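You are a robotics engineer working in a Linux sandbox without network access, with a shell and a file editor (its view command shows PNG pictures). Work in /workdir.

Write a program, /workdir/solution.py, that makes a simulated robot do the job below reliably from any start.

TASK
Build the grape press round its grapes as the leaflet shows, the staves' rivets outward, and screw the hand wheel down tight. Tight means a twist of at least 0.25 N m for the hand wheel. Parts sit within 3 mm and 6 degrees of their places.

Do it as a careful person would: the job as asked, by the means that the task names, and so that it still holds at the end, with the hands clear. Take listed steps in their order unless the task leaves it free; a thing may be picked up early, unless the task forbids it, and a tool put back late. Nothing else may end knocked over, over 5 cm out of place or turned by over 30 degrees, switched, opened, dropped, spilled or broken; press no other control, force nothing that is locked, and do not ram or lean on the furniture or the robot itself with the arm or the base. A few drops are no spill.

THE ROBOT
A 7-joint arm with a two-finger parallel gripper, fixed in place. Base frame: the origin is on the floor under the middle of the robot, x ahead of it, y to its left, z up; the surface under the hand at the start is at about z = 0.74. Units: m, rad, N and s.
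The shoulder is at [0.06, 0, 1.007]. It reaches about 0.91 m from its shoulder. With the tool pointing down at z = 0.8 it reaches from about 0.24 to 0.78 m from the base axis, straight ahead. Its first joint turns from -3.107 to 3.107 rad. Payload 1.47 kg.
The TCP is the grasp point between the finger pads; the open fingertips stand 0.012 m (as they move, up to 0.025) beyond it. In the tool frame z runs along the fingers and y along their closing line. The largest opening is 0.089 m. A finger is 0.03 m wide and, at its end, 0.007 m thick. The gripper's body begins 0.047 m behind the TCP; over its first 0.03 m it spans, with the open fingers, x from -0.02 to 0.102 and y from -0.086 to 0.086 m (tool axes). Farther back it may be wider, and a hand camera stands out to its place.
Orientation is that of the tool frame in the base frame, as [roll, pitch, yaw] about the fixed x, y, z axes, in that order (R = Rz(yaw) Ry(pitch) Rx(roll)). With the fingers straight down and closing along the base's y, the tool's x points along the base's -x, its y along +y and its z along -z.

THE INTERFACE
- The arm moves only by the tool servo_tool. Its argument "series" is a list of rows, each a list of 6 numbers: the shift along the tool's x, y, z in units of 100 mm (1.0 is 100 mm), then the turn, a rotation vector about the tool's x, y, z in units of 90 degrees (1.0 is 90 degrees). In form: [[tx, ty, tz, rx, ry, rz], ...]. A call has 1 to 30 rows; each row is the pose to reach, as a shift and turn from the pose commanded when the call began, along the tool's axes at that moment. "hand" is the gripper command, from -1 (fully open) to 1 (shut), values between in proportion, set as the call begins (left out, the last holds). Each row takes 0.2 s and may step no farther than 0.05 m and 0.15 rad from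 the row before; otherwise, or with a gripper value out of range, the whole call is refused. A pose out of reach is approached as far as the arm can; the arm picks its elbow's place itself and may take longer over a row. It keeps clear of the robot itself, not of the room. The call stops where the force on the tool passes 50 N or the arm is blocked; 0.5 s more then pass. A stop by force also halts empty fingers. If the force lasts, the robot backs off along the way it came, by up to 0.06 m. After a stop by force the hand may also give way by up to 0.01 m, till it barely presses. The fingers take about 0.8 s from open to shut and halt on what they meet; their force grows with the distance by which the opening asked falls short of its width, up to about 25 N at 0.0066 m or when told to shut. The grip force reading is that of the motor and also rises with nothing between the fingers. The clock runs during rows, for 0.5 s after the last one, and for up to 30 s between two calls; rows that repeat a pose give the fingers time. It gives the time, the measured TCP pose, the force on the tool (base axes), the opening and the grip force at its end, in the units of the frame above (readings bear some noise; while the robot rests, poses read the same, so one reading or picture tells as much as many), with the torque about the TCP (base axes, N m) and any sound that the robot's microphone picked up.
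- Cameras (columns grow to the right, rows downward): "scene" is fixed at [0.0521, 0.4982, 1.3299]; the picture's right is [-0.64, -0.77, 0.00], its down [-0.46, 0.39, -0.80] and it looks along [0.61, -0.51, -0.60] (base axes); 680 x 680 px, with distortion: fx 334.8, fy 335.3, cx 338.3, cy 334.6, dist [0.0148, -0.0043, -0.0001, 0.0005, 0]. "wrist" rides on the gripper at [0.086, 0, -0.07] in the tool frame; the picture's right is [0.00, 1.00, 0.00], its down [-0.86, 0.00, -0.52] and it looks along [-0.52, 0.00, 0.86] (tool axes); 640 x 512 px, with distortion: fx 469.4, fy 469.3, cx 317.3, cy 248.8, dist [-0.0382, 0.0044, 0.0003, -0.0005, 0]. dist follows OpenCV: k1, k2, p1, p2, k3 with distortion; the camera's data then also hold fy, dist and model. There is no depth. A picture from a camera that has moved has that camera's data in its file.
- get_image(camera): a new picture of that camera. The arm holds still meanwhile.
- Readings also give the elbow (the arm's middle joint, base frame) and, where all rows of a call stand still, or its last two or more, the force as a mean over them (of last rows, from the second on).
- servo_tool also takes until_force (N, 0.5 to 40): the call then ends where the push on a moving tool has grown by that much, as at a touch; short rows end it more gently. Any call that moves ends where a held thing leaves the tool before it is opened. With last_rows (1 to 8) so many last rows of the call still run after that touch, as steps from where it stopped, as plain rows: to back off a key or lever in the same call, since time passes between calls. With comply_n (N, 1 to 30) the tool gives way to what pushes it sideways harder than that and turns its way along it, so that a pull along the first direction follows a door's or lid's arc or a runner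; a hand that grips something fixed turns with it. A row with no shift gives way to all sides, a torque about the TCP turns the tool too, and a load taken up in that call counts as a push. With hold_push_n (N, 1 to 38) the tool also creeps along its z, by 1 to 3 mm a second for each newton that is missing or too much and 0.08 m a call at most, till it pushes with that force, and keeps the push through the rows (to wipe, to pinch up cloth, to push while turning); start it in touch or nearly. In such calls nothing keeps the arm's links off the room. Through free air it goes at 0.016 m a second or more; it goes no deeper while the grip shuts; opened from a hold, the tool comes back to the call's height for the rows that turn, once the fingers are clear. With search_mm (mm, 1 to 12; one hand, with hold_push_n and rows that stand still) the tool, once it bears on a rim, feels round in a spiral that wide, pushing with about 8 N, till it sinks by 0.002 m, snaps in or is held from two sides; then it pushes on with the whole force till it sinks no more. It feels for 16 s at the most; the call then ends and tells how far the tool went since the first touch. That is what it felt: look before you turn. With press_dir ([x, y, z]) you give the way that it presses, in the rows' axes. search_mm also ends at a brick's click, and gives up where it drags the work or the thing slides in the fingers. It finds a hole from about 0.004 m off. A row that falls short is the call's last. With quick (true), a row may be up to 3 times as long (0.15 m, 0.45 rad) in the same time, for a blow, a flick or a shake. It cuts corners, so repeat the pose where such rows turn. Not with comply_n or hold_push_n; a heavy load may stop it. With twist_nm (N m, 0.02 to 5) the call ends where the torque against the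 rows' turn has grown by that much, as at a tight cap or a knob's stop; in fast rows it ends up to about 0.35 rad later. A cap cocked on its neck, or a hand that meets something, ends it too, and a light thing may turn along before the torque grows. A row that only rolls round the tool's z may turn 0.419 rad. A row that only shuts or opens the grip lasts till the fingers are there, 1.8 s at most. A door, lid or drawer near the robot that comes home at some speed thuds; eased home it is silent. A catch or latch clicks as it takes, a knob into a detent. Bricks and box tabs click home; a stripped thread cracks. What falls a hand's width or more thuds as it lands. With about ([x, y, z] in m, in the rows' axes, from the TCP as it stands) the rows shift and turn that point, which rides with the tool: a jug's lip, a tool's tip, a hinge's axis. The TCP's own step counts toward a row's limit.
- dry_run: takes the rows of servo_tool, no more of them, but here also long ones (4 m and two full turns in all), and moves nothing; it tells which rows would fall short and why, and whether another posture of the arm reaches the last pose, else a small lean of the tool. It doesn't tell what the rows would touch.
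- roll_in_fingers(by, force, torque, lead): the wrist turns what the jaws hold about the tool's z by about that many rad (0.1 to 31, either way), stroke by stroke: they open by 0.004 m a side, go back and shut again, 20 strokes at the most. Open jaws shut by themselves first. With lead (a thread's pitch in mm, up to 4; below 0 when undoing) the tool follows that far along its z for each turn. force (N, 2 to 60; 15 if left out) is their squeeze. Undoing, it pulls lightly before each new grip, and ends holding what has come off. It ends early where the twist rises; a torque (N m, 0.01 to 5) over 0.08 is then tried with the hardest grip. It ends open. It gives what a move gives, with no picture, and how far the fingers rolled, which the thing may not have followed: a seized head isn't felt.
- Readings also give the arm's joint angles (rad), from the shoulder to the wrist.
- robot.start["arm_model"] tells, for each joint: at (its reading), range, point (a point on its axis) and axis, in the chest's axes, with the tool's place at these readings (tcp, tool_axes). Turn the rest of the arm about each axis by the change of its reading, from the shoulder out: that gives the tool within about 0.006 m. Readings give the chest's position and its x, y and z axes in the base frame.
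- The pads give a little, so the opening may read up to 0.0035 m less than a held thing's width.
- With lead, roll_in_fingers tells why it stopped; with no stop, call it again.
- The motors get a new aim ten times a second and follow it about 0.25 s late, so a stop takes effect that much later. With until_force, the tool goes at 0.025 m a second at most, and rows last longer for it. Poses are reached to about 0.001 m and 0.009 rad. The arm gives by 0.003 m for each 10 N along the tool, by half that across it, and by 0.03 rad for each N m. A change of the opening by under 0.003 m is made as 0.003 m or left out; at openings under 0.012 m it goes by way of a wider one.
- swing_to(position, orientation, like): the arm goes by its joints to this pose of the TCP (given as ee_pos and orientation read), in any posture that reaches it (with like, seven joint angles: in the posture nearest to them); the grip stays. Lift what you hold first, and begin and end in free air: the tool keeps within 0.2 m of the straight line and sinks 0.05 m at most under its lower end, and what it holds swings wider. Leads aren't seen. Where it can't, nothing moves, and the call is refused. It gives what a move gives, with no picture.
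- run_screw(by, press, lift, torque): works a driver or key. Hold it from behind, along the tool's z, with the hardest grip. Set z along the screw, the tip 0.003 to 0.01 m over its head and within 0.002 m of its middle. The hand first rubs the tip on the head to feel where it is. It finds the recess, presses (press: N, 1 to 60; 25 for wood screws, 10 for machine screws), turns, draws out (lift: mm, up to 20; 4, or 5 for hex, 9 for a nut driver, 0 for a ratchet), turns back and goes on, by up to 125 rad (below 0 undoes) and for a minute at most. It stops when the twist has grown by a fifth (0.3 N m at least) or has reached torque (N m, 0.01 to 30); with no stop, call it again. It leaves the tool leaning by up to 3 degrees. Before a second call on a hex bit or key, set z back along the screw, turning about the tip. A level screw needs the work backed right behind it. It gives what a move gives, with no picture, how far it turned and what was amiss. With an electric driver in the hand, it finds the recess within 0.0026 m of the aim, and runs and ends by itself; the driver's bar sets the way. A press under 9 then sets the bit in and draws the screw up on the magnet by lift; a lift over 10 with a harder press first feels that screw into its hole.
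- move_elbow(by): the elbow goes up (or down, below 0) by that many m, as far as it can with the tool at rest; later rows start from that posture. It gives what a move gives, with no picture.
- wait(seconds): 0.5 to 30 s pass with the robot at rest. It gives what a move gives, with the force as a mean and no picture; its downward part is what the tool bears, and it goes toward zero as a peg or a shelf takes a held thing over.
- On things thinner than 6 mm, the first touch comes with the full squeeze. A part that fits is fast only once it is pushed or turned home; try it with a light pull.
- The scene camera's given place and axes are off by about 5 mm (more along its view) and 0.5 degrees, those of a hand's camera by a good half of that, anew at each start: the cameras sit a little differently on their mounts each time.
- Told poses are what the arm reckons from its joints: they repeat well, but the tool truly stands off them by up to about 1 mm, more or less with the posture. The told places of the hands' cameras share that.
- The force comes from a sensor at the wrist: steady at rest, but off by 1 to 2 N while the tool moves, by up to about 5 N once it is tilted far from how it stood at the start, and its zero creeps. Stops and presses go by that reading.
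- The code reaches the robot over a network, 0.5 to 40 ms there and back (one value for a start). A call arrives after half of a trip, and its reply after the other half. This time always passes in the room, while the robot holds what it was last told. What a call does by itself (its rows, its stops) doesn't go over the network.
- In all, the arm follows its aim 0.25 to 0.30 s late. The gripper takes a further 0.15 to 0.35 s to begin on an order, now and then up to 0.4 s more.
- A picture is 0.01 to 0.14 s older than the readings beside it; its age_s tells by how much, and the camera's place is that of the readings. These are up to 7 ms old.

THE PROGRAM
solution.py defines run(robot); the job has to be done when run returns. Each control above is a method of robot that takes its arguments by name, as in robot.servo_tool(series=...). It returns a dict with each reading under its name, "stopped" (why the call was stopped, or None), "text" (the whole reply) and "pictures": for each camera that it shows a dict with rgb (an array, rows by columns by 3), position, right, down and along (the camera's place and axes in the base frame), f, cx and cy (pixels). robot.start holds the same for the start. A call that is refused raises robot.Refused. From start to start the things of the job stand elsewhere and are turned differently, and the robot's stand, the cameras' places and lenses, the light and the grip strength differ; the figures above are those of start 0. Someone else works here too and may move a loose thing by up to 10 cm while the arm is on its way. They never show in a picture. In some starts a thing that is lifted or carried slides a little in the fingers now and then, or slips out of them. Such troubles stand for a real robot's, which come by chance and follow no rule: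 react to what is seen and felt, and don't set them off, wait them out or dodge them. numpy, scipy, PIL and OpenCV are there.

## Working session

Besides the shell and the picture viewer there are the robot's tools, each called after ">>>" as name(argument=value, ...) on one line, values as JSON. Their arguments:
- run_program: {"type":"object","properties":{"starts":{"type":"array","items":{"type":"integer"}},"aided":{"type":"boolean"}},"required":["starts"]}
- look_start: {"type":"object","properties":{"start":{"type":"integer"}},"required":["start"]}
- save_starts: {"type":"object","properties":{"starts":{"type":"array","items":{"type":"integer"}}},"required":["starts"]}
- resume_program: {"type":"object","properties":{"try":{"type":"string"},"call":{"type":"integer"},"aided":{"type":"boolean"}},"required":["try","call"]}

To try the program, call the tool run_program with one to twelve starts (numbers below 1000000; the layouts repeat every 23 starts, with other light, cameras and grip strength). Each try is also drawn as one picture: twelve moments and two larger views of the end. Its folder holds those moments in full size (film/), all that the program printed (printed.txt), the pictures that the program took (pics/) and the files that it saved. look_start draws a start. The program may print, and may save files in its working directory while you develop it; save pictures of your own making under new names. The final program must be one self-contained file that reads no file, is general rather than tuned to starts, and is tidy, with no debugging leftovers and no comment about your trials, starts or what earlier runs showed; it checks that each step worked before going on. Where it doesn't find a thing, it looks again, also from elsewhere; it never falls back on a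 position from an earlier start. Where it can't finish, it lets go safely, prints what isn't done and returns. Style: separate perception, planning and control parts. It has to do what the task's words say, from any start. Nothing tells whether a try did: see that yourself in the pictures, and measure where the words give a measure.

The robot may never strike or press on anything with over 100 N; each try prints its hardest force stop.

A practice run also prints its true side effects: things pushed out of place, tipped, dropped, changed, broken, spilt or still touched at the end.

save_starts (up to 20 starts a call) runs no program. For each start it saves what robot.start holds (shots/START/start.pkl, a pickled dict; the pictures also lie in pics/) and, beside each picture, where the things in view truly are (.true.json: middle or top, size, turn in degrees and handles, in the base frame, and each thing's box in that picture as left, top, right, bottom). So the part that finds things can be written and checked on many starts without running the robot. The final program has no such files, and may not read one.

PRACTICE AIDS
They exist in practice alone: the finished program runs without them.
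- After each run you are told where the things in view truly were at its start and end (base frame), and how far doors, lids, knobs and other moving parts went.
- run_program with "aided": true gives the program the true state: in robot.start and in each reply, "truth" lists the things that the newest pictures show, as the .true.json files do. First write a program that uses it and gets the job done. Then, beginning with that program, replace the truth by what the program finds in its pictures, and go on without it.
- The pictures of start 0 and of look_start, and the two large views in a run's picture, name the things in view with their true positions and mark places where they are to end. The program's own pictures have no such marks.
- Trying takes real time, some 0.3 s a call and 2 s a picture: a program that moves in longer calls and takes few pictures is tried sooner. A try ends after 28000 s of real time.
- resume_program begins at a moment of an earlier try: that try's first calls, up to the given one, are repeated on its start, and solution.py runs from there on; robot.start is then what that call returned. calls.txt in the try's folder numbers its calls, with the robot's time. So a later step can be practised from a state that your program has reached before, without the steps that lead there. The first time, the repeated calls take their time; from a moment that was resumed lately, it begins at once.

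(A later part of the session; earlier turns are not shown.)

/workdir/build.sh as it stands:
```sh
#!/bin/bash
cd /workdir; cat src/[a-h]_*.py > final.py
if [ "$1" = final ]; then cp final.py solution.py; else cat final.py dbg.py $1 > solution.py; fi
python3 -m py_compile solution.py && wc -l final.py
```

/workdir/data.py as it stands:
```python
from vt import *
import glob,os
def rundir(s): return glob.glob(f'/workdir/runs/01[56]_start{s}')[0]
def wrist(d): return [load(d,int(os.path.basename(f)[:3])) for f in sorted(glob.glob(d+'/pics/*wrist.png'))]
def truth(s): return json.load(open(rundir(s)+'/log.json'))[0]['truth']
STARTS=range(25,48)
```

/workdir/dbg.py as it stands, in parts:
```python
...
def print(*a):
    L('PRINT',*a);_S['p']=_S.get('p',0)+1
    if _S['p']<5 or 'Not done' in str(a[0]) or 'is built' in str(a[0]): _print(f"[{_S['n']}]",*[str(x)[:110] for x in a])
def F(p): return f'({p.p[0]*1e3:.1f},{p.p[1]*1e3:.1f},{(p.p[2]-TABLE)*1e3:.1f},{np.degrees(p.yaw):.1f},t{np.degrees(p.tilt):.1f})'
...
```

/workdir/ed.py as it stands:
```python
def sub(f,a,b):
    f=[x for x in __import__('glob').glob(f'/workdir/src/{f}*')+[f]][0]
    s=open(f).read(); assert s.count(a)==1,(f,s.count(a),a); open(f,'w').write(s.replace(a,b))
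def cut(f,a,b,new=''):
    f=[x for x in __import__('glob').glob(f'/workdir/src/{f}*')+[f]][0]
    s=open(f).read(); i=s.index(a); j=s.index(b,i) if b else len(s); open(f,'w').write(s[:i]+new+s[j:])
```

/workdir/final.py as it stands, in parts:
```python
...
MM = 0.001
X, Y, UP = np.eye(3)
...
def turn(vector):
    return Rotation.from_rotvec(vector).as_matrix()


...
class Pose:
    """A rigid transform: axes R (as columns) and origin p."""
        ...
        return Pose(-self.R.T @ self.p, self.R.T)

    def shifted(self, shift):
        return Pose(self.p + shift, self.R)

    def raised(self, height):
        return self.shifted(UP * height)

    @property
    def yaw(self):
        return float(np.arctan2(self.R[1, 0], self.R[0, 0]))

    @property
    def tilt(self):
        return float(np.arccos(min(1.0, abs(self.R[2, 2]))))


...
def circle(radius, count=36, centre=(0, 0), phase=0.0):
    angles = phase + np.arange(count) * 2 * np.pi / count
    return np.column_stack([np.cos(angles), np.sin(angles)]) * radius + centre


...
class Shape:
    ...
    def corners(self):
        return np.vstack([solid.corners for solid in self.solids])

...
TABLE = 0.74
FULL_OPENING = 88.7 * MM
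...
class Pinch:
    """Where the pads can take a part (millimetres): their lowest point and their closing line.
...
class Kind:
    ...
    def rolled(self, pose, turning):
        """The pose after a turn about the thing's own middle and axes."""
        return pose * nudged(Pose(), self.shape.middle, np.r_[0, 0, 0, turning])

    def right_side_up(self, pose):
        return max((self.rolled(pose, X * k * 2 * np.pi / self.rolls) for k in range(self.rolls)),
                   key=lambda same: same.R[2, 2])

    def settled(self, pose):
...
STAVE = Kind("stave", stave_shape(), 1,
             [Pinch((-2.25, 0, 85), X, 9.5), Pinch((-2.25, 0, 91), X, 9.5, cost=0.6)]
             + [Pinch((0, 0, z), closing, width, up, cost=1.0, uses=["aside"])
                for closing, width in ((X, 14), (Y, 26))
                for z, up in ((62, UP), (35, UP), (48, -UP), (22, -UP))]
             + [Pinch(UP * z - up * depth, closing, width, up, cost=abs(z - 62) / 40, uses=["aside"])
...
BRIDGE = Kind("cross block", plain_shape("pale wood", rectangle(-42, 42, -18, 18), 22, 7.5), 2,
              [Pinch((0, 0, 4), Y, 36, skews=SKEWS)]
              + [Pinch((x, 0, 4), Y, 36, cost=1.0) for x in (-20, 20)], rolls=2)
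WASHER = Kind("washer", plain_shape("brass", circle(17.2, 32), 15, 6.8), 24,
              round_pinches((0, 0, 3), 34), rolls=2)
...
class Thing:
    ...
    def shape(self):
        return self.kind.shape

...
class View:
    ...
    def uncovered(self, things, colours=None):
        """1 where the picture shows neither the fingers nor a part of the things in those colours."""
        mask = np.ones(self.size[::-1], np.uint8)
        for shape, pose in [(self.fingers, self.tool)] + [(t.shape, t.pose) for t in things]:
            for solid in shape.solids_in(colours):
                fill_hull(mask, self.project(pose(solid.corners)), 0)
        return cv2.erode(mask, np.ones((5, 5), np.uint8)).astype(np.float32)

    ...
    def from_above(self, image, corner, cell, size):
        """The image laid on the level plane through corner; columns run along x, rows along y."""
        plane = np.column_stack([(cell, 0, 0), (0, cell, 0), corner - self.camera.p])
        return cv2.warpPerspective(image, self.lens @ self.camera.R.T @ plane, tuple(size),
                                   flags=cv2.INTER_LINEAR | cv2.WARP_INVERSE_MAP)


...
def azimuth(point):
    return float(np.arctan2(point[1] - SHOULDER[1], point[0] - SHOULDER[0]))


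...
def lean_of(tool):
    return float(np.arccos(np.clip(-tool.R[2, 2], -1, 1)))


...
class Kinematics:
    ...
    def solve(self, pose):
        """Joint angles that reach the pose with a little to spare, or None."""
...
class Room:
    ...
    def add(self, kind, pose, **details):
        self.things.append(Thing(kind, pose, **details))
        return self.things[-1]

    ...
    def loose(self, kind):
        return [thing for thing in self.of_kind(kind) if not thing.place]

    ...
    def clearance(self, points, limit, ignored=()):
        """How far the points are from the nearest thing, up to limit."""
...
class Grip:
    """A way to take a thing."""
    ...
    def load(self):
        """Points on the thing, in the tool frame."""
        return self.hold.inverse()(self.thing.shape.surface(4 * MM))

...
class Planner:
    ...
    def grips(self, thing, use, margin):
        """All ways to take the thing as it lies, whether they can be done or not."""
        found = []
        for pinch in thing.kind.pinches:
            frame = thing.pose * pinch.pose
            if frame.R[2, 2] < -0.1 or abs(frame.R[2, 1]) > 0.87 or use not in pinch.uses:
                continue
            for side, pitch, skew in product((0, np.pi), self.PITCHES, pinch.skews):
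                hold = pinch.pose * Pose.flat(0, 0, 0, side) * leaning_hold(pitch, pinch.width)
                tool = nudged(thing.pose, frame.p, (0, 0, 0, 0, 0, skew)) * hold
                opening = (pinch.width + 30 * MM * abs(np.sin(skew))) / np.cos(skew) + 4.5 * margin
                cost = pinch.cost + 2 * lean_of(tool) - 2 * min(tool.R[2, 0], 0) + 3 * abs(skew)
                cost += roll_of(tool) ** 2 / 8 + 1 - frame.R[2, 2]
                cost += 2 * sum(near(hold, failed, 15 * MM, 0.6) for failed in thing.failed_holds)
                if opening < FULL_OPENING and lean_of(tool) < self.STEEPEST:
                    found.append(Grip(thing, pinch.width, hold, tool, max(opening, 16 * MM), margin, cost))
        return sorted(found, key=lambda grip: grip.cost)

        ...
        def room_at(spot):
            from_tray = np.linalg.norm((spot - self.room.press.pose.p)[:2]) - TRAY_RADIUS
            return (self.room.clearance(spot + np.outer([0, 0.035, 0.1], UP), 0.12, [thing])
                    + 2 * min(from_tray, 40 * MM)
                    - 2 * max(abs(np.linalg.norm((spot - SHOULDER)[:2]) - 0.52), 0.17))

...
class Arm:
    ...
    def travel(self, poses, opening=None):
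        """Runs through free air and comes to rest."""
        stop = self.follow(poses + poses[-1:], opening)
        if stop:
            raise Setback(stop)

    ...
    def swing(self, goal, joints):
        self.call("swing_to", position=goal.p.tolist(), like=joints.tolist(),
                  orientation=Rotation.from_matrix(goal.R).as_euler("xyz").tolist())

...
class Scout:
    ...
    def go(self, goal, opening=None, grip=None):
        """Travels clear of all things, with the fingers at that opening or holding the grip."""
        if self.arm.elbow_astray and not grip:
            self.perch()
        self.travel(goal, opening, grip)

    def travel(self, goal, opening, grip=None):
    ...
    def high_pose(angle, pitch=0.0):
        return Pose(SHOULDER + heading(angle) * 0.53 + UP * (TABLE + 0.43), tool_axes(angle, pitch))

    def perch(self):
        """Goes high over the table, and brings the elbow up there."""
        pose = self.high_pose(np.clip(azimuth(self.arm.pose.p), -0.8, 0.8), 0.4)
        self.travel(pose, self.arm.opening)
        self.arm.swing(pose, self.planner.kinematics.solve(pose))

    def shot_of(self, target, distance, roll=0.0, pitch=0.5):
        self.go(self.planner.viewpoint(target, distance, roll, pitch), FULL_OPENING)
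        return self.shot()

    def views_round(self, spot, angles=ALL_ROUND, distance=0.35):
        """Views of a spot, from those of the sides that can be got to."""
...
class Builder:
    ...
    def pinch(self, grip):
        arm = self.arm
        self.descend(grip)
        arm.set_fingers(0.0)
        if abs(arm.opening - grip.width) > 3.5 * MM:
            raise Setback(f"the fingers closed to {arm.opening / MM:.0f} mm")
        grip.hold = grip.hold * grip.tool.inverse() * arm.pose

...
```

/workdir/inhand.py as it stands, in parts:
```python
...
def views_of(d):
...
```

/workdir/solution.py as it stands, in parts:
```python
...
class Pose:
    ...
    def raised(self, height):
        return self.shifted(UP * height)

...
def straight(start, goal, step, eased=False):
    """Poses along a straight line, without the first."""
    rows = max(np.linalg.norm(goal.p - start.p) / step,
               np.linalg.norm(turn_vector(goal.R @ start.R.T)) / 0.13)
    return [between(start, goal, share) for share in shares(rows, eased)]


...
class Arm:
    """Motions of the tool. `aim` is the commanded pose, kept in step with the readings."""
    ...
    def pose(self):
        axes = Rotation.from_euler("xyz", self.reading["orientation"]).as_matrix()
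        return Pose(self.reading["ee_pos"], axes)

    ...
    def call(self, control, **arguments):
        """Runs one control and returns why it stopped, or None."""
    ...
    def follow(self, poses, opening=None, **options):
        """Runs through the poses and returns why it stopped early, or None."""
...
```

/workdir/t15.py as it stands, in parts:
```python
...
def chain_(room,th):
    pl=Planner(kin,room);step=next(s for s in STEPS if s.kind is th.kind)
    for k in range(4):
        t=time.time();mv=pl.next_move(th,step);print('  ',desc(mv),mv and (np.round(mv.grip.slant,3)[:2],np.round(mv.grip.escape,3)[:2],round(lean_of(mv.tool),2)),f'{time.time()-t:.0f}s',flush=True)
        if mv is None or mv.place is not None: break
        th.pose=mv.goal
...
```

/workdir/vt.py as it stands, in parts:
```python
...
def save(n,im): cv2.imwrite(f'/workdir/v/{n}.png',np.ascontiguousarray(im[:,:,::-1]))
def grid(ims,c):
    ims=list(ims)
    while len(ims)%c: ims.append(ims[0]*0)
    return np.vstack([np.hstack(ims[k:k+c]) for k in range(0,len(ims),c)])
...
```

```bash
cd /workdir && cat lg.sh ev.sh x_drop.py x_c.py; ./lg.sh 029_start105 140 175 | cut -c1-220
```

```text
#!/bin/bash
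# lg.sh RUN FROM TO
awk -v a=$2 -v b=$3 '{n=substr($1,2)+0; if(n>=a&&n<=b) print}' runs/*$1/log.txt | grep -v '  picture' | cut -c1-200 | sed "s/ t[0-9]*\]/]/; s/servo_tool/s/; s/ \[[-0-9., ]*\] J3 [-0-9.]*//; s/stopped in row \([0-9]*\): the force on the tool changed.*/touch\1/; s/, /,/g; s/ [0-9.]*s$//; s/'until_force': /uf/; s/'hand': /h/; s/origin.*at pads//; s/esc \[0. 0. 0.\]//; s/  */ /g"
#!/bin/bash
# ev.sh RUN [FROM TO]
awk -v a=${2:-0} -v b=${3:-99999} '{n=substr($1,2)+0; if(n>=a&&n<=b) print}' runs/*$1/log.txt | grep -E "PRINT|INJECTED|best_pose|ASIDE|NONE|SLIDE|parking|NOT IN|height_left|SOUND" | sed "s/ t[0-9]*\]/]/; s/, /,/g; s/ [0-9].[0-9]s$//; s/esc \[0.\? 0.\? 0.\?\]//; s/ up \[[^]]*\]//; s/next_move //; s/ drop 0//; s/,t0.0//g; s/| truth oak stave/| T/; s/  */ /g" | cut -c1-170 | awk '{k=$0; sub(/^\[[0-9]*\]/,"",k); if(k!=p) print; p=k}'

# ---- test harness: lets go of parts on purpose, at random moments of a carry
def _inject(chances,limit=1):
    rng=np.random.default_rng(int(abs(_S['seed'])*1e6)%2**31);count={}
    travel=Arm.travel
    def tr(self,poses,opening=None):
        held=_S['room'].held
        if held: _S.setdefault('far',any(np.linalg.norm((t.middle-SHOULDER)[:2])>0.85 for t in _S['room'].of_kind(WHEEL)))
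        if self.holding and held and not _S['far'] and len(poses)>3 and count.get(held.kind.name,0)<LIMITS.get(held.kind.name,1) and rng.random()<chances.get(held.kind.name,0)*len(poses)/25:
            count[held.kind.name]=count.get(held.kind.name,0)+1
            k=rng.integers(1,len(poses));self.follow(poses[:k]);self.holding=False
            self.follow((poses[k:]+poses[-1:]*3)[:3],self.opening+0.012)
            L('INJECTED DROP',held.kind.name,F(self.pose));raise Setback('injected drop')
        return travel(self,poses,opening)
    Arm.travel=tr
_run=run
def run(robot):
    _S['seed']=sum(robot.start['joint angles'])+float(robot.start['pictures']['wrist']['f'])
    _inject(CHANCES);_run(robot)

CHANCES={'stave':0.08,'hoop':0.6,'half plate':0.4,'dark block':0.3,'cross block':0.6,'washer':0.6,'hand wheel':0.6};LIMITS={'stave':1,'half plate':2,'dark block':1}
[140] near stave 0.78 d[0.0,0.0,0.0]r[0.0,0.0,0.0]
[140] refine stave (543.2,-78.3,12.2,-101.4,t63.0) fit 0.67 d[-0.0,-0.1,0.0]r[0.0,0.0,0.0]
[140] next_move stave from (543.2,-78.3,12.2,-101.4,t63.0) lean 0.09 roll 0.0 open 28 to (525.1,-118.8,0.0,-90.0,t0.0) drop 0 ASIDE
[141] s 2 {h0.38} (637.3,-101.5,147.5,-11.3,t5.0) w27.7 F [0.1,0.0,0.5] 
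[142] s 16 {uf5.0} (636.9,-100.0,77.9,-11.3,t5.0) w27.7 F [0.0,0.1,0.3] 
[143] s 3 {h1.0} (636.9,-100.0,77.9,-11.3,t5.0) w9.4 F [-0.2,0.1,0.5] 
[144] s 5 {uf15.0} (636.6,-99.8,100.0,-11.3,t4.9) w9.4 F [0.0,0.0,0.0] 
[145] s 6 {} (636.8,-99.7,190.8,-11.3,t4.9) w9.4 F [0.0,0.0,0.1] 
[146] s 17 {} (509.6,-115.7,190.2,0.5,t65.4) w9.4 F [-0.4,0.2,-0.1] 
[147] s 4 {} (509.9,-117.4,145.0,1.2,t65.3) w9.4 F [-0.5,0.2,-0.1] 
[148] hold_seen stave d[0.1,-0.0,0.1]r[0.0,0.2,0.1]
[149] s 2 {} (510.7,-117.1,135.6,0.4,t65.0) w9.4 F [-0.3,0.1,0.1] 
[150] s 7 {uf5.0} (511.0,-116.6,117.5,0.7,t65.1) w9.4 F [-0.5,0.1,1.4] touch6
[150] lower left 2.0
[151] s 3 {h0.66} (510.8,-116.5,117.3,0.8,t65.1) w14.8 F [-0.4,0.2,0.3] 
[152] s 3 {} (510.4,-116.0,207.4,0.7,t65.1) w14.8 F [-0.6,0.2,0.2] 
[152] next_move stave from (525.1,-118.8,0.0,-90.0,t0.0) lean 0.00 roll 0.2 open 28 to (585.0,-8.9,36.0,-60.0,t0.0) drop 0 
[153] s 10 {h0.38} (525.0,-116.4,207.1,0.0,t0.3) w28.1 F [-0.2,-0.1,0.2] 
[154] s 2 {} (524.7,-116.6,179.6,-0.1,t0.2) w28.1 F [0.2,0.1,0.5] 
[155] near stave 0.80 d[-3.0,1.5,0.0]r[0.0,0.0,0.0]
[155] refine stave (523.3,-117.5,0.0,-89.5,t0.0) fit 0.52 d[1.2,-0.2,0.0]r[-0.0,0.0,0.5]
[155] next_move stave from (523.3,-117.5,0.0,-89.5,t0.0) lean 0.00 roll 0.3 open 28 to (585.0,-8.9,36.0,-60.0,t0.0) drop 0 
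[156] s 2 {h0.38} (524.1,-115.9,179.6,0.4,t0.2) w28.1 F [0.0,0.0,0.3] 
[157] s 16 {uf5.0} (523.3,-115.1,109.6,0.4,t0.1) w28.1 F [0.1,0.0,0.3] 
[158] s 3 {h1.0} (523.3,-115.0,109.5,0.4,t0.4) w9.4 F [0.1,0.0,0.3] 
[159] s 5 {uf15.0} (523.2,-115.0,132.1,0.4,t0.4) w8.6 F [0.1,-0.1,-0.1] 
[160] s 10 {} (524.1,-115.0,286.2,0.5,t0.4) w8.6 F [0.2,0.0,0.1] 
[161] s 8 {} (542.6,-84.7,284.4,9.4,t0.5) w8.6 F [-0.2,0.6,-0.3] 
[161] PRINT stave: the pose wasn't reached
[161] parking_move stave (525.1,-118.8,0.0,-90.0,t0.0)
[162] s 3 {} (524.6,-116.7,285.0,-0.3,t0.5) w8.6 F [0.2,0.0,0.1] 
[163] s 9 {} (525.0,-116.2,139.2,-0.2,t0.5) w8.6 F [0.1,0.1,0.2] 
[164] hold_seen stave d[0.2,-0.1,0.1]r[-0.3,-0.4,-0.4]
[165] s 2 {} (525.0,-116.3,130.0,-0.3,t0.3) w8.6 F [0.0,0.0,0.2] 
[166] s 7 {uf5.0} (525.2,-116.5,109.7,-0.3,t0.3) w8.6 F [-0.1,0.1,0.9] touch7
[166] lower left 0.1
[167] s 3 {h0.66} (525.2,-116.4,109.8,-0.3,t0.3) w14.8 F [0.2,0.1,0.4] 
[168] s 3 {} (524.5,-116.4,200.1,-0.2,t0.3) w14.8 F [0.0,0.1,0.2] 
[168] next_move stave from (525.1,-118.8,0.0,-90.0,t0.0) lean 0.00 roll 0.2 open 28 to (585.0,-8.9,36.0,-60.0,t0.0) drop 0 
[169] s 6 {} (523.9,-115.7,316.7,-0.6,t0.5) w14.8 F [0.0,0.2,-0.1] 
[169] PRINT stave: the pose wasn't reached
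[169] next_move stave from (525.1,-118.8,0.0,-90.0,t0.0) lean 0.00 roll 0.2 open 28 to (585.0,-8.9,36.0,-60.0,t0.0) drop 0 
[170] s 4 {} (523.3,-115.6,319.0,-0.6,t1.0) w14.8 F [-0.1,0.0,0.2] 
[170] PRINT stave: the pose wasn't reached
[170] next_move stave from (525.1,-118.8,0.0,-90.0,t0.0) lean 0.00 roll 0.2 open 28 to (585.0,-8.9,36.0,-60.0,t0.0) drop 0 
[171] s 4 {} (522.4,-115.0,321.6,-0.6,t1.0) w14.8 F [0.0,0.0,0.4] 
[171] PRINT stave: the pose wasn't reached
[171] next_move stave from (525.1,-118.8,0.0,-90.0,t0.0) lean 0.00 roll 0.2 open 28 to (585.0,-8.9,36.0,-60.0,t0.0) drop 0 
[172] s 4 {} (521.3,-115.3,323.8,-0.6,t1.2) w14.8 F [0.0,-0.2,0.4] 
[172] PRINT stave: the pose wasn't reached
[172] next_move stave from (525.1,-118.8,0.0,-90.0,t0.0) lean 0.00 roll 0.2 open 28 to (585.0,-8.9,36.0,-60.0,t0.0) drop 0 
[173] s 4 {} (520.7,-114.7,326.9,-0.7,t1.6) w14.8 F [-0.1,0.0,0.2] 
[173] PRINT stave: the pose wasn't reached
[173] next_move stave from (525.1,-118.8,0.0,-90.0,t0.0) lean 0.00 roll 0.2 open 28 to (585.0,-8.9,36.0,-60.0,t0.0) drop 0 
[174] s 4 {} (520.3,-113.7,328.5,-0.6,t1.6) w14.8 F [0.1,-0.1,0.3] 
[174] PRINT stave: the pose wasn't reached
[174] next_move stave from (525.1,-118.8,0.0,-90.0,t0.0) lean 0.00 roll 0.2 open 28 to (585.0,-8.9,36.0,-60.0,t0.0) drop 0 
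[175] s 4 {} (519.8,-114.2,330.8,-0.6,t1.6) w14.8 F [0.0,-0.1,0.4] 
[175] PRINT stave: the pose wasn't reached
[175] next_move stave from (525.1,-118.8,0.0,-90.0,t0.0) lean 0.00 roll 0.2 open 28 to (585.0,-8.9,36.0,-60.0,t0.0) drop 0 
```

```bash
cd /workdir && grep -o '^\[[0-9]* t[0-9]*\].*J3 [-0-9.]*' runs/029_start105/log.txt | awk '{print $1, $3, $(NF)}' | sed -n '100,150p' | tr '\n' ';'; echo; ls runs/029_start105; sed -n '140,162p' runs/029_start105/calls.txt | cut -c1-200; python3 -c "
import pickle,numpy as np
s=pickle.load(open('shots/0/start.pkl','rb'))
print(s['arm_model'])
"
```

```text
[138 servo_tool -0.6;[139 servo_tool -0.5;[141 servo_tool -0.5;[142 servo_tool -0.5;[143 servo_tool -0.5;[144 servo_tool -0.5;[145 servo_tool -0.6;[146 servo_tool -0.5;[147 servo_tool -0.6;[149 servo_tool -0.6;[150 servo_tool -0.6;[151 servo_tool -0.6;[152 servo_tool -0.5;[153 servo_tool -1.8;[154 servo_tool -1.8;[156 servo_tool -1.8;[157 servo_tool -1.9;[158 servo_tool -1.9;[159 servo_tool -1.8;[160 servo_tool -1.9;[161 servo_tool -2.0;[162 servo_tool -2.0;[163 servo_tool -2.1;[165 servo_tool -2.1;[166 servo_tool -2.1;[167 servo_tool -2.1;[168 servo_tool -2.1;[169 servo_tool -2.2;[170 servo_tool -2.2;[171 servo_tool -2.2;[172 servo_tool -2.2;[173 servo_tool -2.2;[174 servo_tool -2.2;[175 servo_tool -2.2;[176 servo_tool -2.2;[177 servo_tool -2.2;[178 servo_tool -2.2;[179 servo_tool -2.2;[180 servo_tool -2.2;
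calls.txt
film
film.png
log.txt
pics
printed.txt
solution.py
views.pkl
140 269.3 s get_image
141 270.7 s servo_tool
142 274.5 s servo_tool
143 276.3 s servo_tool
144 277.9 s servo_tool
145 279.8 s servo_tool
146 283.8 s servo_tool
147 285.2 s servo_tool
148 285.3 s get_image
149 286.9 s servo_tool
150 288.7 s servo_tool
151 290.3 s servo_tool
152 291.5 s servo_tool
153 294.3 s servo_tool
154 295.3 s servo_tool
155 295.3 s get_image
156 296.4 s servo_tool
157 300.2 s servo_tool
158 302.1 s servo_tool
159 303.7 s servo_tool
160 306.3 s servo_tool
161 307.5 s servo_tool
162 308.8 s servo_tool
{'at': [1.42611, -0.7189, -0.70407, 1.9888, -0.44628, 1.72439, -2.35759], 'range': [[-3.05433, 3.05433], [-2.02458, 2.05949], [-3.05433, 3.05433], [-0.05236, 3.15905], [-3.05433, 3.05433], [-1.65806, 3.10669], [-3.05433, 3.05433]], 'point': [[0.06, 0.0, 0.0], [0.06, 0.0, 0.0], [0.0322, -0.191, 0.2205], [0.0701, -0.1661, 0.2468], [0.3258, 0.0417, 0.3684], [0.3258, 0.0417, 0.3684], [0.3796, 0.0954, 0.2714]], 'axis': [[0.0, 0.0, 1.0], [-0.9895, 0.1443, 0.0], [-0.095, -0.6517, 0.7525], [-0.6839, 0.592, 0.4264], [0.6996, 0.6979, 0.1533], [-0.7062, 0.708, -0.0002], [0.0004, 0.0001, -1.0]], 'slides': [False, False, False, False, False, False, False], 'tcp': [0.3797, 0.0954, 0.1216], 'tool_axes': [[-1.0, 0.0, -0.0004], [0.0, 1.0, 0.0001], [0.0004, 0.0001, -1.0]]}
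```

```bash
cd /workdir && for d in runs/02[1-9]_start*; do m=$(grep -o 'J3 [-0-9.]*' $d/log.txt | awk '{v=$2<0?-$2:$2; if(v>m)m=v} END{print m}'); n=$(grep -c "wasn't reached" $d/log.txt); s=$(grep -c swing_to $d/log.txt); echo "$d maxJ3 $m notreached $n swings $s"; done | awk '$3>1.0 || $5>0'
```

```text
runs/021_start68 maxJ3 1.4 notreached 0 swings 2
runs/021_start69 maxJ3 2 notreached 0 swings 21
runs/021_start70 maxJ3 2 notreached 0 swings 7
runs/021_start71 maxJ3 2 notreached 0 swings 5
runs/021_start72 maxJ3 1.2 notreached 0 swings 2
runs/022_start70 maxJ3 2.4 notreached 0 swings 4
runs/022_start75 maxJ3 2.5 notreached 0 swings 3
runs/022_start78 maxJ3 1.1 notreached 13 swings 2
runs/023_start101 maxJ3 1.3 notreached 0 swings 3
runs/023_start124 maxJ3 1.1 notreached 0 swings 2
runs/023_start81 maxJ3 2 notreached 0 swings 5
runs/023_start82 maxJ3 1.5 notreached 0 swings 17
runs/023_start83 maxJ3 1.8 notreached 0 swings 4
runs/023_start84 maxJ3 2.1 notreached 0 swings 4
runs/023_start85 maxJ3 1.2 notreached 0 swings 10
runs/025_start86 maxJ3 2.1 notreached 0 swings 6
runs/025_start87 maxJ3 2.2 notreached 0 swings 5
runs/025_start88 maxJ3 2.2 notreached 0 swings 5
runs/025_start89 maxJ3 2 notreached 0 swings 4
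runs/025_start90 maxJ3 2.4 notreached 0 swings 4
runs/025_start91 maxJ3 1.9 notreached 0 swings 16
runs/025_start92 maxJ3 2.1 notreached 0 swings 6
runs/025_start93 maxJ3 2 notreached 0 swings 6
runs/025_start94 maxJ3 2.1 notreached 0 swings 4
runs/025_start95 maxJ3 1.2 notreached 0 swings 4
runs/025_start96 maxJ3 2.3 notreached 0 swings 6
runs/029_start102 maxJ3 1.6 notreached 0 swings 4
runs/029_start103 maxJ3 2 notreached 0 swings 4
runs/029_start104 maxJ3 1.6 notreached 0 swings 6
runs/029_start105 maxJ3 2.2 notreached 13 swings 1
runs/029_start106 maxJ3 2 notreached 0 swings 6
runs/029_start107 maxJ3 2.2 notreached 0 swings 6
runs/029_start212 maxJ3 2.5 notreached 0 swings 11
runs/029_start218 maxJ3 2.1 notreached 0 swings 11
runs/029_start225 maxJ3 2.1 notreached 0 swings 5
runs/029_start232 maxJ3 1.6 notreached 0 swings 4
runs/029_start242 maxJ3 1.5 notreached 0 swings 3
runs/029_start97 maxJ3 1.7 notreached 0 swings 10
```

```bash
cd /workdir && cp -r src /tmp/src_bak7 && cat src/[a-f]_*.py > /tmp/head.py && cat /tmp/head.py > solution.py && cat >> solution.py <<'EOF'

def run(robot):
    arm=Arm(robot)
    def show(tag):
        r=arm.reading;print(tag,np.round(r['joint angles'],2),np.round(r['elbow'],3),np.round(arm.pose.p,4),round(r['time'],1),r.get('stopped'))
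    show('start')
    arm.call('move_elbow',by=0.3);show('elbow up');print(arm.reading['text'][:300])
    arm.call('move_elbow',by=0.3);show('elbow up')
    print(arm.follow(straight(arm.pose,arm.pose.raised(0.1),0.04)));show('up')
    arm.call('move_elbow',by=0.3);show('elbow up')
    print(arm.follow(straight(arm.pose,arm.pose.raised(0.1),0.04)));show('up')
    arm.call('move_elbow',by=0.3);show('elbow up')
EOF
```

```text
(no output)
```

>>> resume_program(try="029_start105", call=153, aided=true)

```text
start 105: the program ran to its end; ended at 300 s after 6 calls; force stops 0; side effects: none; picture: runs/030_start105/film.png
truly, at the start (base frame, m): oak stave middle [0.603, 0.339, 0.807], turned 72.0 degrees; oak stave middle [0.588, 0.291, 0.807], turned 72.0 degrees; oak stave middle [0.573, 0.244, 0.807], turned 72.0 degrees; oak stave middle [0.659, 0.321, 0.807], turned 72.0 degrees; oak stave middle [0.643, 0.274, 0.807], turned 72.0 degrees; oak stave middle [0.628, 0.226, 0.807], turned 72.0 degrees; oak stave middle [0.621, -0.094, 0.807], turned -94.0 degrees; oak stave middle [0.617, -0.144, 0.807], turned -94.0 degrees; oak stave middle [0.614, -0.194, 0.807], turned -94.0 degrees; oak stave middle [0.679, -0.098, 0.807], turned -94.0 degrees; oak stave middle [0.675, -0.148, 0.807], turned -94.0 degrees; oak stave middle [0.672, -0.198, 0.807], turned -94.0 degrees; press hoop middle [0.419, 0.312, 0.748], turned -170.0 degrees; half plate middle [0.41, -0.007, 0.758], turned 148.0 degrees; dark block middle [0.67, -0.336, 0.752], turned 43.0 degrees; half plate middle [0.464, -0.201, 0.758], turned 85.0 degrees
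truly, at the end (base frame, m): oak stave middle [0.603, 0.339, 0.807], turned 72.0 degrees; oak stave middle [0.588, 0.291, 0.807], turned 72.0 degrees; oak stave middle [0.55, 0.12, 0.831], turned 90.0 degrees; oak stave middle [0.659, 0.321, 0.807], turned 72.0 degrees; oak stave middle [0.643, 0.274, 0.807], turned 72.0 degrees; oak stave middle [0.628, 0.226, 0.807], turned 72.0 degrees; oak stave middle [0.55, -0.019, 0.831], turned -91.0 degrees; oak stave middle [0.515, -0.01, 0.831], turned -120.0 degrees; oak stave middle [0.524, -0.118, 0.795], turned -90.0 degrees; oak stave middle [0.679, -0.098, 0.807], turned -94.0 degrees; oak stave middle [0.675, -0.148, 0.807], turned -94.0 degrees; oak stave middle [0.672, -0.198, 0.807], turned -94.0 degrees; press hoop middle [0.419, 0.312, 0.748], turned -170.0 degrees; half plate middle [0.41, -0.007, 0.758], turned 148.0 degrees; dark block middle [0.67, -0.336, 0.752], turned 43.0 degrees; half plate middle [0.464, -0.201, 0.758], turned 85.0 degrees
start [ 2.24 -0.96 -1.77  1.38  2.2  -1.52 -2.74] [ 0.253 -0.161  1.166] [ 0.5248 -0.1163  0.9471] 294.3 None
elbow up [ 2.37 -0.76 -2.15  1.34  2.51 -1.37 -2.94] [ 0.249 -0.124  1.2  ] [ 0.5252 -0.1162  0.9473] 295.5 None
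time: 295.5
ee_pos: [0.5252, -0.1162, 0.9473]
orientation: [3.136, -0.002, 0.0]
force: [0.0, 0.2, 0.4]
ft_torque: [-0.03, -0.01, -0.01]
grip_width: 0.0281
grasp_force: 0.0
joint angles: [2.367, -0.756, -2.155, 1.335, 2.513, -1.37, -2.941]
elbow: [0.2491, -0.1239, 1.2]
out of reach, approached as far
elbow up [ 2.42 -0.72 -2.27  1.33  2.59 -1.34 -3.  ] [ 0.249 -0.114  1.206] [ 0.5252 -0.1161  0.9472] 296.5 None
None
up [ 2.49 -0.74 -2.19  0.98  2.55 -1.65 -3.04] [ 0.262 -0.099  1.202] [ 0.5256 -0.1169  1.0472] 297.7 None
elbow up [ 2.5  -0.74 -2.19  0.98  2.55 -1.65 -3.04] [ 0.262 -0.099  1.202] [ 0.5256 -0.1168  1.0472] 298.6 None
the pose wasn't reached
up [ 2.5  -0.74 -2.19  0.97  2.55 -1.66 -3.04] [ 0.262 -0.098  1.202] [ 0.5246 -0.1161  1.0522] 299.4 None
elbow up [ 2.5  -0.74 -2.19  0.97  2.55 -1.66 -3.04] [ 0.262 -0.098  1.202] [ 0.5246 -0.1162  1.0521] 300.4 None
```

```bash
cd /workdir && cat ed.py t9.py t11.py t15.py t21.py t14.py
```

```text
def sub(f,a,b):
    f=[x for x in __import__('glob').glob(f'/workdir/src/{f}*')+[f]][0]
    s=open(f).read(); assert s.count(a)==1,(f,s.count(a),a); open(f,'w').write(s.replace(a,b))
def cut(f,a,b,new=''):
    f=[x for x in __import__('glob').glob(f'/workdir/src/{f}*')+[f]][0]
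    s=open(f).read(); i=s.index(a); j=s.index(b,i) if b else len(s); open(f,'w').write(s[:i]+new+s[j:])
from inhand import *
from start0model import S0
kin=Kinematics(S0)
def room_at(v):
    room=Room()
    for n,p,R,pl in v['things']:
        t=room.add(KINDS[n],Pose(p,R));t.place=Pose() if pl else None
    room.press=room.things[0];room.mark_table()
    for t in room.things:
        if t.place: room.note_place(t)
    return room
if __name__=='__main__':
  for run,n in (('021_start73',309),('021_start69',410),('021_start71',385)):
    V,mk=views_of('runs/'+run);v=[x for x in V if x['n']==n][0];room=room_at(v);pl=Planner(kin,room)
    name,hp,hR,w,rp,rR=v['hold'];tool=Pose(*v['tool'])
    th=min(room.loose(BLOCK),key=lambda t:0)
    for hold in (Pose(hp,hR),Pose(rp,rR)):
        g=Grip(th,w,hold,tool);room.held=th
        goal=min((room.press.pose*p*Pose.flat(0,0,0,f) for p in STEPS[3].places for f in (0,np.pi)),key=lambda q:np.linalg.norm((q*hold).p-tool.p)+np.linalg.norm(turn_vector((q*hold).R@tool.R.T)))
        for drop in (9,10,11,12,14,18):
            m=Move(g,goal,None,True,drop*MM);out=[]
            for t in room.without():
                d=min(t.shape.distance(t.pose.inverse()(m.tool.raised(h*MM)(gripper_points(round(g.release/MM))))).min() for h in (0,10,25,45))
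                if d<0.005: out.append(f'{t.kind.name} {d*1e3:.1f}')
            print(run,drop,out,pl.reaches(m.tool))
from t9 import *
def F(p): return fmt(p)
def desc(mv):
    if mv is None: return 'NONE'
    g=mv.grip;return f"{'rake' if g.width==0 else 'slide' if mv.slides else 'aside' if mv.place is None else 'direct'} {F(g.thing.pose)}->{F(mv.goal)} lean {lean_of(g.tool):.2f} tool {F(g.tool)} drop {mv.drop*1e3:.0f}"
if __name__=='__main__':
  for run,n,kinds in (('022_start78',305,(BLOCK,WHEEL)),('022_start75',338,(BLOCK,)),('022_start70',335,(BLOCK,)),('022_start72',326,(BLOCK,))):
    V,mk=views_of('runs/'+run);v=[x for x in V if x['n']==n][0];room=room_at(v);pl=Planner(kin,room)
    for kind in kinds:
        step=next(s for s in STEPS if s.kind is kind)
        for th in room.loose(kind):
          for k in range(3):
            t=time.time();mv=pl.next_move(th,step);print(run,kind.name,desc(mv),f'{time.time()-t:.0f}s',flush=True)
            if mv is None or mv.place is not None: break
            th.pose=mv.goal
from t11 import *
def chain_(room,th):
    pl=Planner(kin,room);step=next(s for s in STEPS if s.kind is th.kind)
    for k in range(4):
        t=time.time();mv=pl.next_move(th,step);print('  ',desc(mv),mv and (np.round(mv.grip.slant,3)[:2],np.round(mv.grip.escape,3)[:2],round(lean_of(mv.tool),2)),f'{time.time()-t:.0f}s',flush=True)
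        if mv is None or mv.place is not None: break
        th.pose=mv.goal
if __name__=='__main__':
  V,mk=views_of('runs/023_start82');v=[x for x in V if x['n']>510][0];room=room_at(v)
  a=np.radians(124);z=heading(a)*-1;R=np.column_stack([UP,np.cross(z,UP),z]);th=(room.loose(STAVE) or [room.add(STAVE,Pose((.606,.161,TABLE+.007),R))])[0]
  print('under tray');chain_(room,th)
  V,mk=views_of('runs/023_start85');v=[x for x in V if x['n']>250][0]
  def rest(kind,R,x,y):
    p=Pose((x,y,0),R);return p.raised(TABLE-p(kind.shape.corners)[:,2].min())
  for kind,rv in ((PLATE,(0,-np.pi+0.72,0)),(PLATE,(0,np.pi,0)),(PLATE,(0,np.pi-.78,0)),(WHEEL,(0,np.pi,0)),(WHEEL,(np.pi/2,0,0))):
    for yaw in (0,2,4):
      room=room_at(v);th=room.loose(kind)[0];th.pose=rest(kind,turn(UP*yaw)@turn(rv),0.46,0.1)
      print(kind.name,rv,yaw);chain_(room,th)
import re,glob,numpy as np
rows=[]
for f in sorted(glob.glob('runs/02[1-9]_*/log.txt')):
    L=open(f).read().split('\n');pp=None;arm=False
    for l in L:
        m=re.search(r'calibrate \(([-\d.]+),([-\d.]+)',l)
        if m: pp=np.array([float(m[1]),float(m[2])])
        if 'INJECTED DROP' in l or 'left the fingers' in l: arm='inj' if 'INJ' in l else 'nat'
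        m=re.search(r'best_pose (.*?) \(([-\d.]+),([-\d.]+),([-\d.]+),([-\d.]+),t([\d.]+)\) up \[(.*?)\]',l)
        if m and arm:
            p=np.array([float(m[2]),float(m[3])]);rows.append((m[1],arm,f.split('/')[1],round(np.linalg.norm(p-pp)),float(m[4]),float(m[6]),m[7]));arm=False
for r in sorted(rows,key=lambda r:(r[0],r[3])): print(*r)
from t11 import *
run,a,b,name=sys.argv[1],int(sys.argv[2]),int(sys.argv[3]),sys.argv[4]
V,mk=views_of('runs/'+run);vs=[v for v in V if a<=v['n']<=b];room=room_at(vs[-1]);views=[mk(v) for v in vs];kind=KINDS[name]
known=room.things
T=[t for t in vs[0]['truth'] if name.split()[-1] in t['name']];print([(t['centre'],t.get('tilt')) for t in T][:2])
t=time.time();cv=Carving(views,known,kind,room.press.middle,0.33,6*MM);spots=list(cv.bright_spots());print(spots,time.time()-t)
spot=spots[0]
t=time.time();cv=Carving(views,known,kind,spot,2*kind.shape.radius+15*MM,3*MM);print(time.time()-t)
rp=cv.rough_poses();print([(F(p),round(p.tilt,2)) for p in rp[:4]],cv.scores(np.array([p(kind.shape.middle) for p in rp]),np.array([p.R for p in rp])).round(2)[:12],time.time()-t)
p=cv.best_pose();print(p and (F(p),p.tilt,p(kind.shape.middle),colour_seen(views,Thing(kind,p),known)),time.time()-t)
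ims=[draw(v,[Thing(kind,p or rp[0])]) for v in views[:3]]+[np.uint8(np.dstack([v.unexplained(kind.colours[0],known)]*3)*255) for v in views[:3]]
save('a',grid(ims,3)[::1,::1])
th=room.add(kind,p);pl=Planner(kin,room);step=next(s for s in STEPS if s.kind is kind)
for k in range(3):
    t=time.time();mv=pl.next_move(th,step);print(desc(mv),mv and mv.grip.escape,f'{time.time()-t:.0f}s',flush=True)
    if mv is None or mv.place is not None: break
    th.pose=mv.goal
```

```bash
cd /workdir && python3 - <<'EOF'
from ed import *
sub('f_','''    @property
    def elbow_astray(self):
        """Whether the elbow has drifted far to the side."""
        return abs(self.reading["joint angles"][2]) > 1.1
''','''    @property
    def contorted(self):
        """Whether the elbow has drifted far to the side, or the wrist has flipped or is about to."""
        joints = self.reading["joint angles"]
        return abs(joints[2]) > 1.1 or abs(joints[4]) > 1.6 or joints[5] < 0.0
''')
sub('g_','self.arm.elbow_astray and not grip','self.arm.contorted and not grip')
cut('g_','    def perch(self):','    def shot_of','''    def perch(self):
        """Goes as high over the table as the arm's posture lets it, and sets that posture right."""
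        pose = self.high_pose(np.clip(azimuth(self.arm.pose.p), -0.8, 0.8), 0.6)
        try:
            self.travel(pose, self.arm.opening)
        except Setback:
            if self.arm.pose.p[2] < TABLE + 0.26:
                raise
        self.arm.swing(pose, self.planner.kinematics.solve(pose))

''')
sub('b_','''              + [Pinch((x, 0, 4), Y, 36, cost=1.0) for x in (-20, 20)], rolls=2)''',
'''              + [Pinch((x, 0, 4), Y, 36, cost=1.0) for x in (-20, 20)]
              + [Pinch((0, 0, 4), X, 84, cost=3.0, uses=["aside"])], rolls=2)''')
sub('b_','''    def right_side_up(self, pose):
        return max((self.rolled(pose, X * k * 2 * np.pi / self.rolls) for k in range(self.rolls)),
                   key=lambda same: same.R[2, 2])''','''    def right_side_up(self, pose):
        """The same pose with the thing's z axis upward, or else toward the robot."""
        return max((self.rolled(pose, X * k * 2 * np.pi / self.rolls) for k in range(self.rolls)),
                   key=lambda same: same.R[:, 2] @ (UP - 0.2 * pose.p * (1, 1, 0)))''')
sub('e_','''                opening = (pinch.width + 30 * MM * abs(np.sin(skew))) / np.cos(skew) + 4.5 * margin
''','''                span = (pinch.width + 30 * MM * abs(np.sin(skew))) / np.cos(skew)
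                opening = np.clip(span + 4.5 * margin, 16 * MM, FULL_OPENING)
''')
sub('e_','''                if opening < FULL_OPENING and lean_of(tool) < self.STEEPEST:
                    found.append(Grip(thing, pinch.width, hold, tool, max(opening, 16 * MM), margin, cost))''',
'''                if span + 4 * MM < opening and lean_of(tool) < self.STEEPEST:
                    found.append(Grip(thing, pinch.width, hold, tool, opening, margin, cost))''')
EOF
./build.sh final; cat inhand.py | head -30
cat > t22.py <<'EOF'
from t15 import *
V,mk=views_of('runs/029_start218');v=[x for x in V if x['n']>500][0]
def rest(kind,R,x,y):
    p=Pose((x,y,0),R);return kind.right_side_up(p.raised(TABLE-p(kind.shape.corners)[:,2].min()))
print([(t.kind.name,F(t.pose)) for t in room_at(v).things if t.kind is not STAVE])
for yaw in (0,0.8,1.57,2.4):
  for xy in ((0.42,0.2),(0.68,-0.15)):
    room=room_at(v)
    for t in room.loose(BRIDGE): room.things.remove(t)
    th=room.add(BRIDGE,rest(BRIDGE,turn(UP*yaw)@turn(X*np.pi/2),*xy))
    print(yaw,xy,room.clearance(th.pose(th.shape.corners),0.05,[th]));chain_(room,th)
EOF
OMP_NUM_THREADS=1 timeout 550 python3 t22.py
```

```text
2443 final.py
from off import *
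import sys
def views_of(d):
    V=pickle.load(open(d+'/views.pkl','rb'))
    fs=sorted(glob.glob(d+'/pics/*wrist.png'))
    ns=[int(os.path.basename(f).split('_')[0]) for f in fs]
    assert len(ns)>=len(V),(len(ns),len(V))
    ns=ns[-len(V):]
    for v,n in zip(V,ns): v['file']=n
    white=V[-1]['white'];mount=Pose(*V[-1]['mount'])
    def mk(v): return View(load(d,v['file']),white,mount,Pose(*v['tool']),v['opening'])
    return V,mk
if __name__=='__main__':
    d=sys.argv[1];V,mk=views_of(d);ims=[]
    H=[v for v in V if 'hold' in v]
    for k in map(int,sys.argv[2:]):
        v=H[k];view=mk(v);name,hp,hR,w,rp,rR=v['hold']
        im=draw(view,[Thing(KINDS[name],view.tool*Pose(rp,rR).inverse())],2)
        ims.append(im[240:840,440:840])
    save('a',grid(ims,len(ims)))
[('press', '(599.4,99.8,0.0,0.0)'), ('leaflet', '(823.9,181.6,-0.0,2.9)'), ('rack', '(689.3,-141.4,0.0,-56.6)'), ('rack', '(658.2,276.2,0.0,100.0)'), ('hoop', '(598.9,99.8,116.0,89.5)'), ('half plate', '(599.4,101.7,105.5,89.6)'), ('cross block', '(387.2,-222.8,-0.0,75.7)'), ('washer', '(767.2,307.1,-0.0,-0.4)'), ('hand wheel', '(669.8,447.6,0.0,45.1)'), ('half plate', '(598.9,99.8,105.5,-90.3)'), ('dark block', '(573.5,100.4,121.5,-88.5)')]
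0 (0.42, 0.2) 0.04999333645629633
   aside (420.0,200.0,18.0,0.0)->(496.0,-111.3,0.0,120.0) lean 0.43 tool (420.0,176.5,22.7,-90.0) drop 0 (array([-0., -0.]), array([0., 0.]), 1.14) 0s
   direct (496.0,-111.3,0.0,120.0)->(599.4,99.8,145.5,-180.0) lean 0.00 tool (496.0,-111.3,28.3,-60.0) drop 0 (array([0., 0.]), array([0., 0.]), 0.0) 0s
0 (0.68, -0.15) 2.6867397195928788e-14
   NONE None 0s
0.8 (0.42, 0.2) 0.04882254698224009
   aside (435.8,184.7,18.0,45.8)->(496.0,-111.3,0.0,-90.0) lean 0.53 tool (418.5,201.4,22.1,135.8) drop 0 (array([-0., -0.]), array([0., 0.]), 1.04) 0s
   direct (496.0,-111.3,0.0,-90.0)->(599.4,99.8,145.5,0.0) lean 0.00 tool (496.0,-111.3,28.3,-90.0) drop 0 (array([0., 0.]), array([0., 0.]), 0.0) 0s
0.8 (0.68, -0.15) 2.6867397195928788e-14
   NONE None 0s
1.57 (0.42, 0.2) 0.05
   aside (442.0,200.0,18.0,90.0)->(496.0,-111.3,0.0,-90.0) lean 0.53 tool (418.0,200.0,22.1,180.0) drop 0 (array([-0., -0.]), array([0., 0.]), 1.04) 0s
   direct (496.0,-111.3,0.0,-90.0)->(599.4,99.8,145.5,0.0) lean 0.00 tool (496.0,-111.3,28.3,-90.0) drop 0 (array([0., 0.]), array([0., 0.]), 0.0) 0s
1.57 (0.68, -0.15) 2.6867397195928788e-14
   NONE None 0s
2.4 (0.42, 0.2) 0.05
   NONE None 0s
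2.4 (0.68, -0.15) 2.6867397195928788e-14
   NONE None 0s
```

```bash
cd /workdir && cat off.py top.py | head -80; ./ev.sh 029_start104 | tail -32
```

```text
from data import *
import time,pickle
for f in ('a_geometry','b_parts','c_perception','d_kinematics','e_planning'): exec(compile(open(f'/workdir/src/{f}.py').read(),f,'exec'))
def mkview(p,white,mount=Pose(),opening=0.0887):
    told=Pose(p['position'],turn(turn_vector(np.column_stack([p['right'],p['down'],p['along']]))))
    return View(p,white,mount,told*Pose(CAMERA_MOUNT.p,turn(turn_vector(CAMERA_MOUNT.R))).inverse(),opening)
def draw(view,things,zoom=1,mask=False):
    im=np.ascontiguousarray(np.clip(view.rgb*150,0,255).astype(np.uint8))
    if zoom!=1: im=cv2.resize(im,None,fx=zoom,fy=zoom,interpolation=cv2.INTER_CUBIC)
    for t in things:
        if len(t.shape.edges):
            P=t.pose(t.shape.edges[:,0]);P=P[view.shows(P,things)]
        else: P=t.pose(t.shape.corners)
        for u in (view.project(P)+.5)*zoom-.5: cv2.circle(im,tuple(np.clip(u,-9,9999).round().astype(int).tolist()),1 if zoom>1 or not len(t.shape.edges) else 0,(0,255,0),-1)
    return im
def fmt(p): return f'({p.p[0]*1000:.1f},{p.p[1]*1000:.1f},{(p.p[2]-TABLE)*1000:.1f},{np.degrees(p.yaw):.1f})'
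KINDS={k.name:k for k in list(globals().values()) if isinstance(k,Kind)};FULL_RACK=KINDS['full rack']=Kind('full rack',rack_shape(RACK_SLOTS),1,colours=['dark wood','oak'])
def world(s):
    white,mp,mR,K=pickle.load(open(f'/workdir/v/world{s}.pkl','rb'))
    return white,Pose(mp,mR),[Thing(KINDS[n],Pose(p,R)) for n,p,R in K]
from t15 import *
def topview(room,extra=(),centre=None,scale=1400,size=620):
    im=np.full((size,size,3),235,np.uint8);c=room.press.middle if centre is None else centre
    def px(P): return np.column_stack([size/2-(P[:,1]-c[1])*scale,size/2-(P[:,0]-c[0])*scale])
    def dr(shape,pose,col,w=1):
        for s in shape.solids: cv2.polylines(im,[cv2.convexHull(px(pose(s.corners)).astype(np.int32))],True,col,w)
    for t in room.things: dr(t.shape,t.pose,(90,90,90))
    for k,(shape,pose) in enumerate(extra): dr(shape,pose,[(255,0,0),(0,160,0),(0,0,255),(200,0,200),(0,170,170),(200,140,0)][k%6],2 if k==0 else 1)
    for r in (.66,.72): cv2.circle(im,tuple(px(SHOULDER[None])[0].astype(int).tolist()),int(r*scale),(180,180,255),1)
    return im
[481] PRINT half plate: no grip was found
[481] half plate NONE
[481] clearing_move half plate (709.6,852.4,-0.5,-91.5,t86.5) ASIDE NONE
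[481] PRINT looking round: there is no clear path
[482] best_pose half plate (709.7,848.0,59.2,155.4,t86.1) | T d[166.7,764.1,-63.3] yaw 90.0 tilt 1
[482] note_place half plate NOT IN PLACE
[482] PRINT half plate: no grip was found
[482] half plate NONE
[482] clearing_move half plate (709.7,848.0,59.2,155.4,t86.1) ASIDE NONE
[482] PRINT looking round: there is no clear path
[483] best_pose half plate (701.4,848.1,7.6,-6.8,t86.1) | T d[163.9,762.6,-54.5] yaw 90.0 tilt 1
[483] note_place half plate NOT IN PLACE
[483] PRINT half plate: no grip was found
[483] half plate NONE
[483] clearing_move half plate (701.4,848.1,7.6,-6.8,t86.1) ASIDE NONE
[483] PRINT looking round: there is no clear path
[484] best_pose half plate (675.5,833.2,54.6,28.2,t89.9) | T d[160.9,762.2,-33.9] yaw 90.0 tilt 1
[484] note_place half plate NOT IN PLACE
[484] PRINT half plate: no grip was found
[484] half plate NONE
[484] clearing_move half plate (675.5,833.2,54.6,28.2,t89.9) ASIDE NONE
[484] PRINT looking round: there is no clear path
[485] best_pose half plate (675.8,833.3,55.0,28.8,t90.0) | T d[161.3,762.7,-33.6] yaw 90.0 tilt 1
[485] note_place half plate NOT IN PLACE
[485] PRINT half plate: no grip was found
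[485] half plate NONE
[485] clearing_move half plate (675.8,833.3,55.0,28.8,t90.0) ASIDE NONE
[485] PRINT looking round: there is no clear path
[486] best_pose half plate (706.9,849.7,0.7,4.6,t88.6) | T d[167.1,764.3,-60.4] yaw 90.0 tilt 1
[486] note_place half plate NOT IN PLACE
[486] PRINT half plate: no grip was found
[489] PRINT Not done: half plate,dark block,cross block,washer,hand wheel.
```

```bash
cd /workdir && cat > t23.py <<'EOF'
from t15 import *
ims=[]
for run in sys.argv[1:]:
    V,mk=views_of('runs/'+run);views=[mk(v) for v in V[:15]];room=room_at(V[20])
    corner,cell,size=np.array([0.0,-0.95,TABLE]),5*MM,(240,380)
    tot=np.zeros((380,240,3),np.float32);cnt=np.zeros((380,240,1),np.float32)
    for v in views:
        m=v.uncovered([]);tot+=v.from_above(v.rgb*m[...,None],corner,cell,size);cnt[...,0]+=v.from_above(m,corner,cell,size)
    im=np.ascontiguousarray(np.uint8(np.clip(tot/(cnt+1e-3)*150,0,255)))
    cv2.polylines(im,[cv2.convexHull(np.int32((room.table.corners[:,:2]-corner[:2])/cell))],True,(0,255,0),1)
    cv2.circle(im,(12,190),int(.87/cell),(0,0,255),1)
    ims.append(im)
save('a',grid(ims,6))
EOF
OMP_NUM_THREADS=1 python3 t23.py $(ls runs | grep ^029)
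```

```text
(no output)
```

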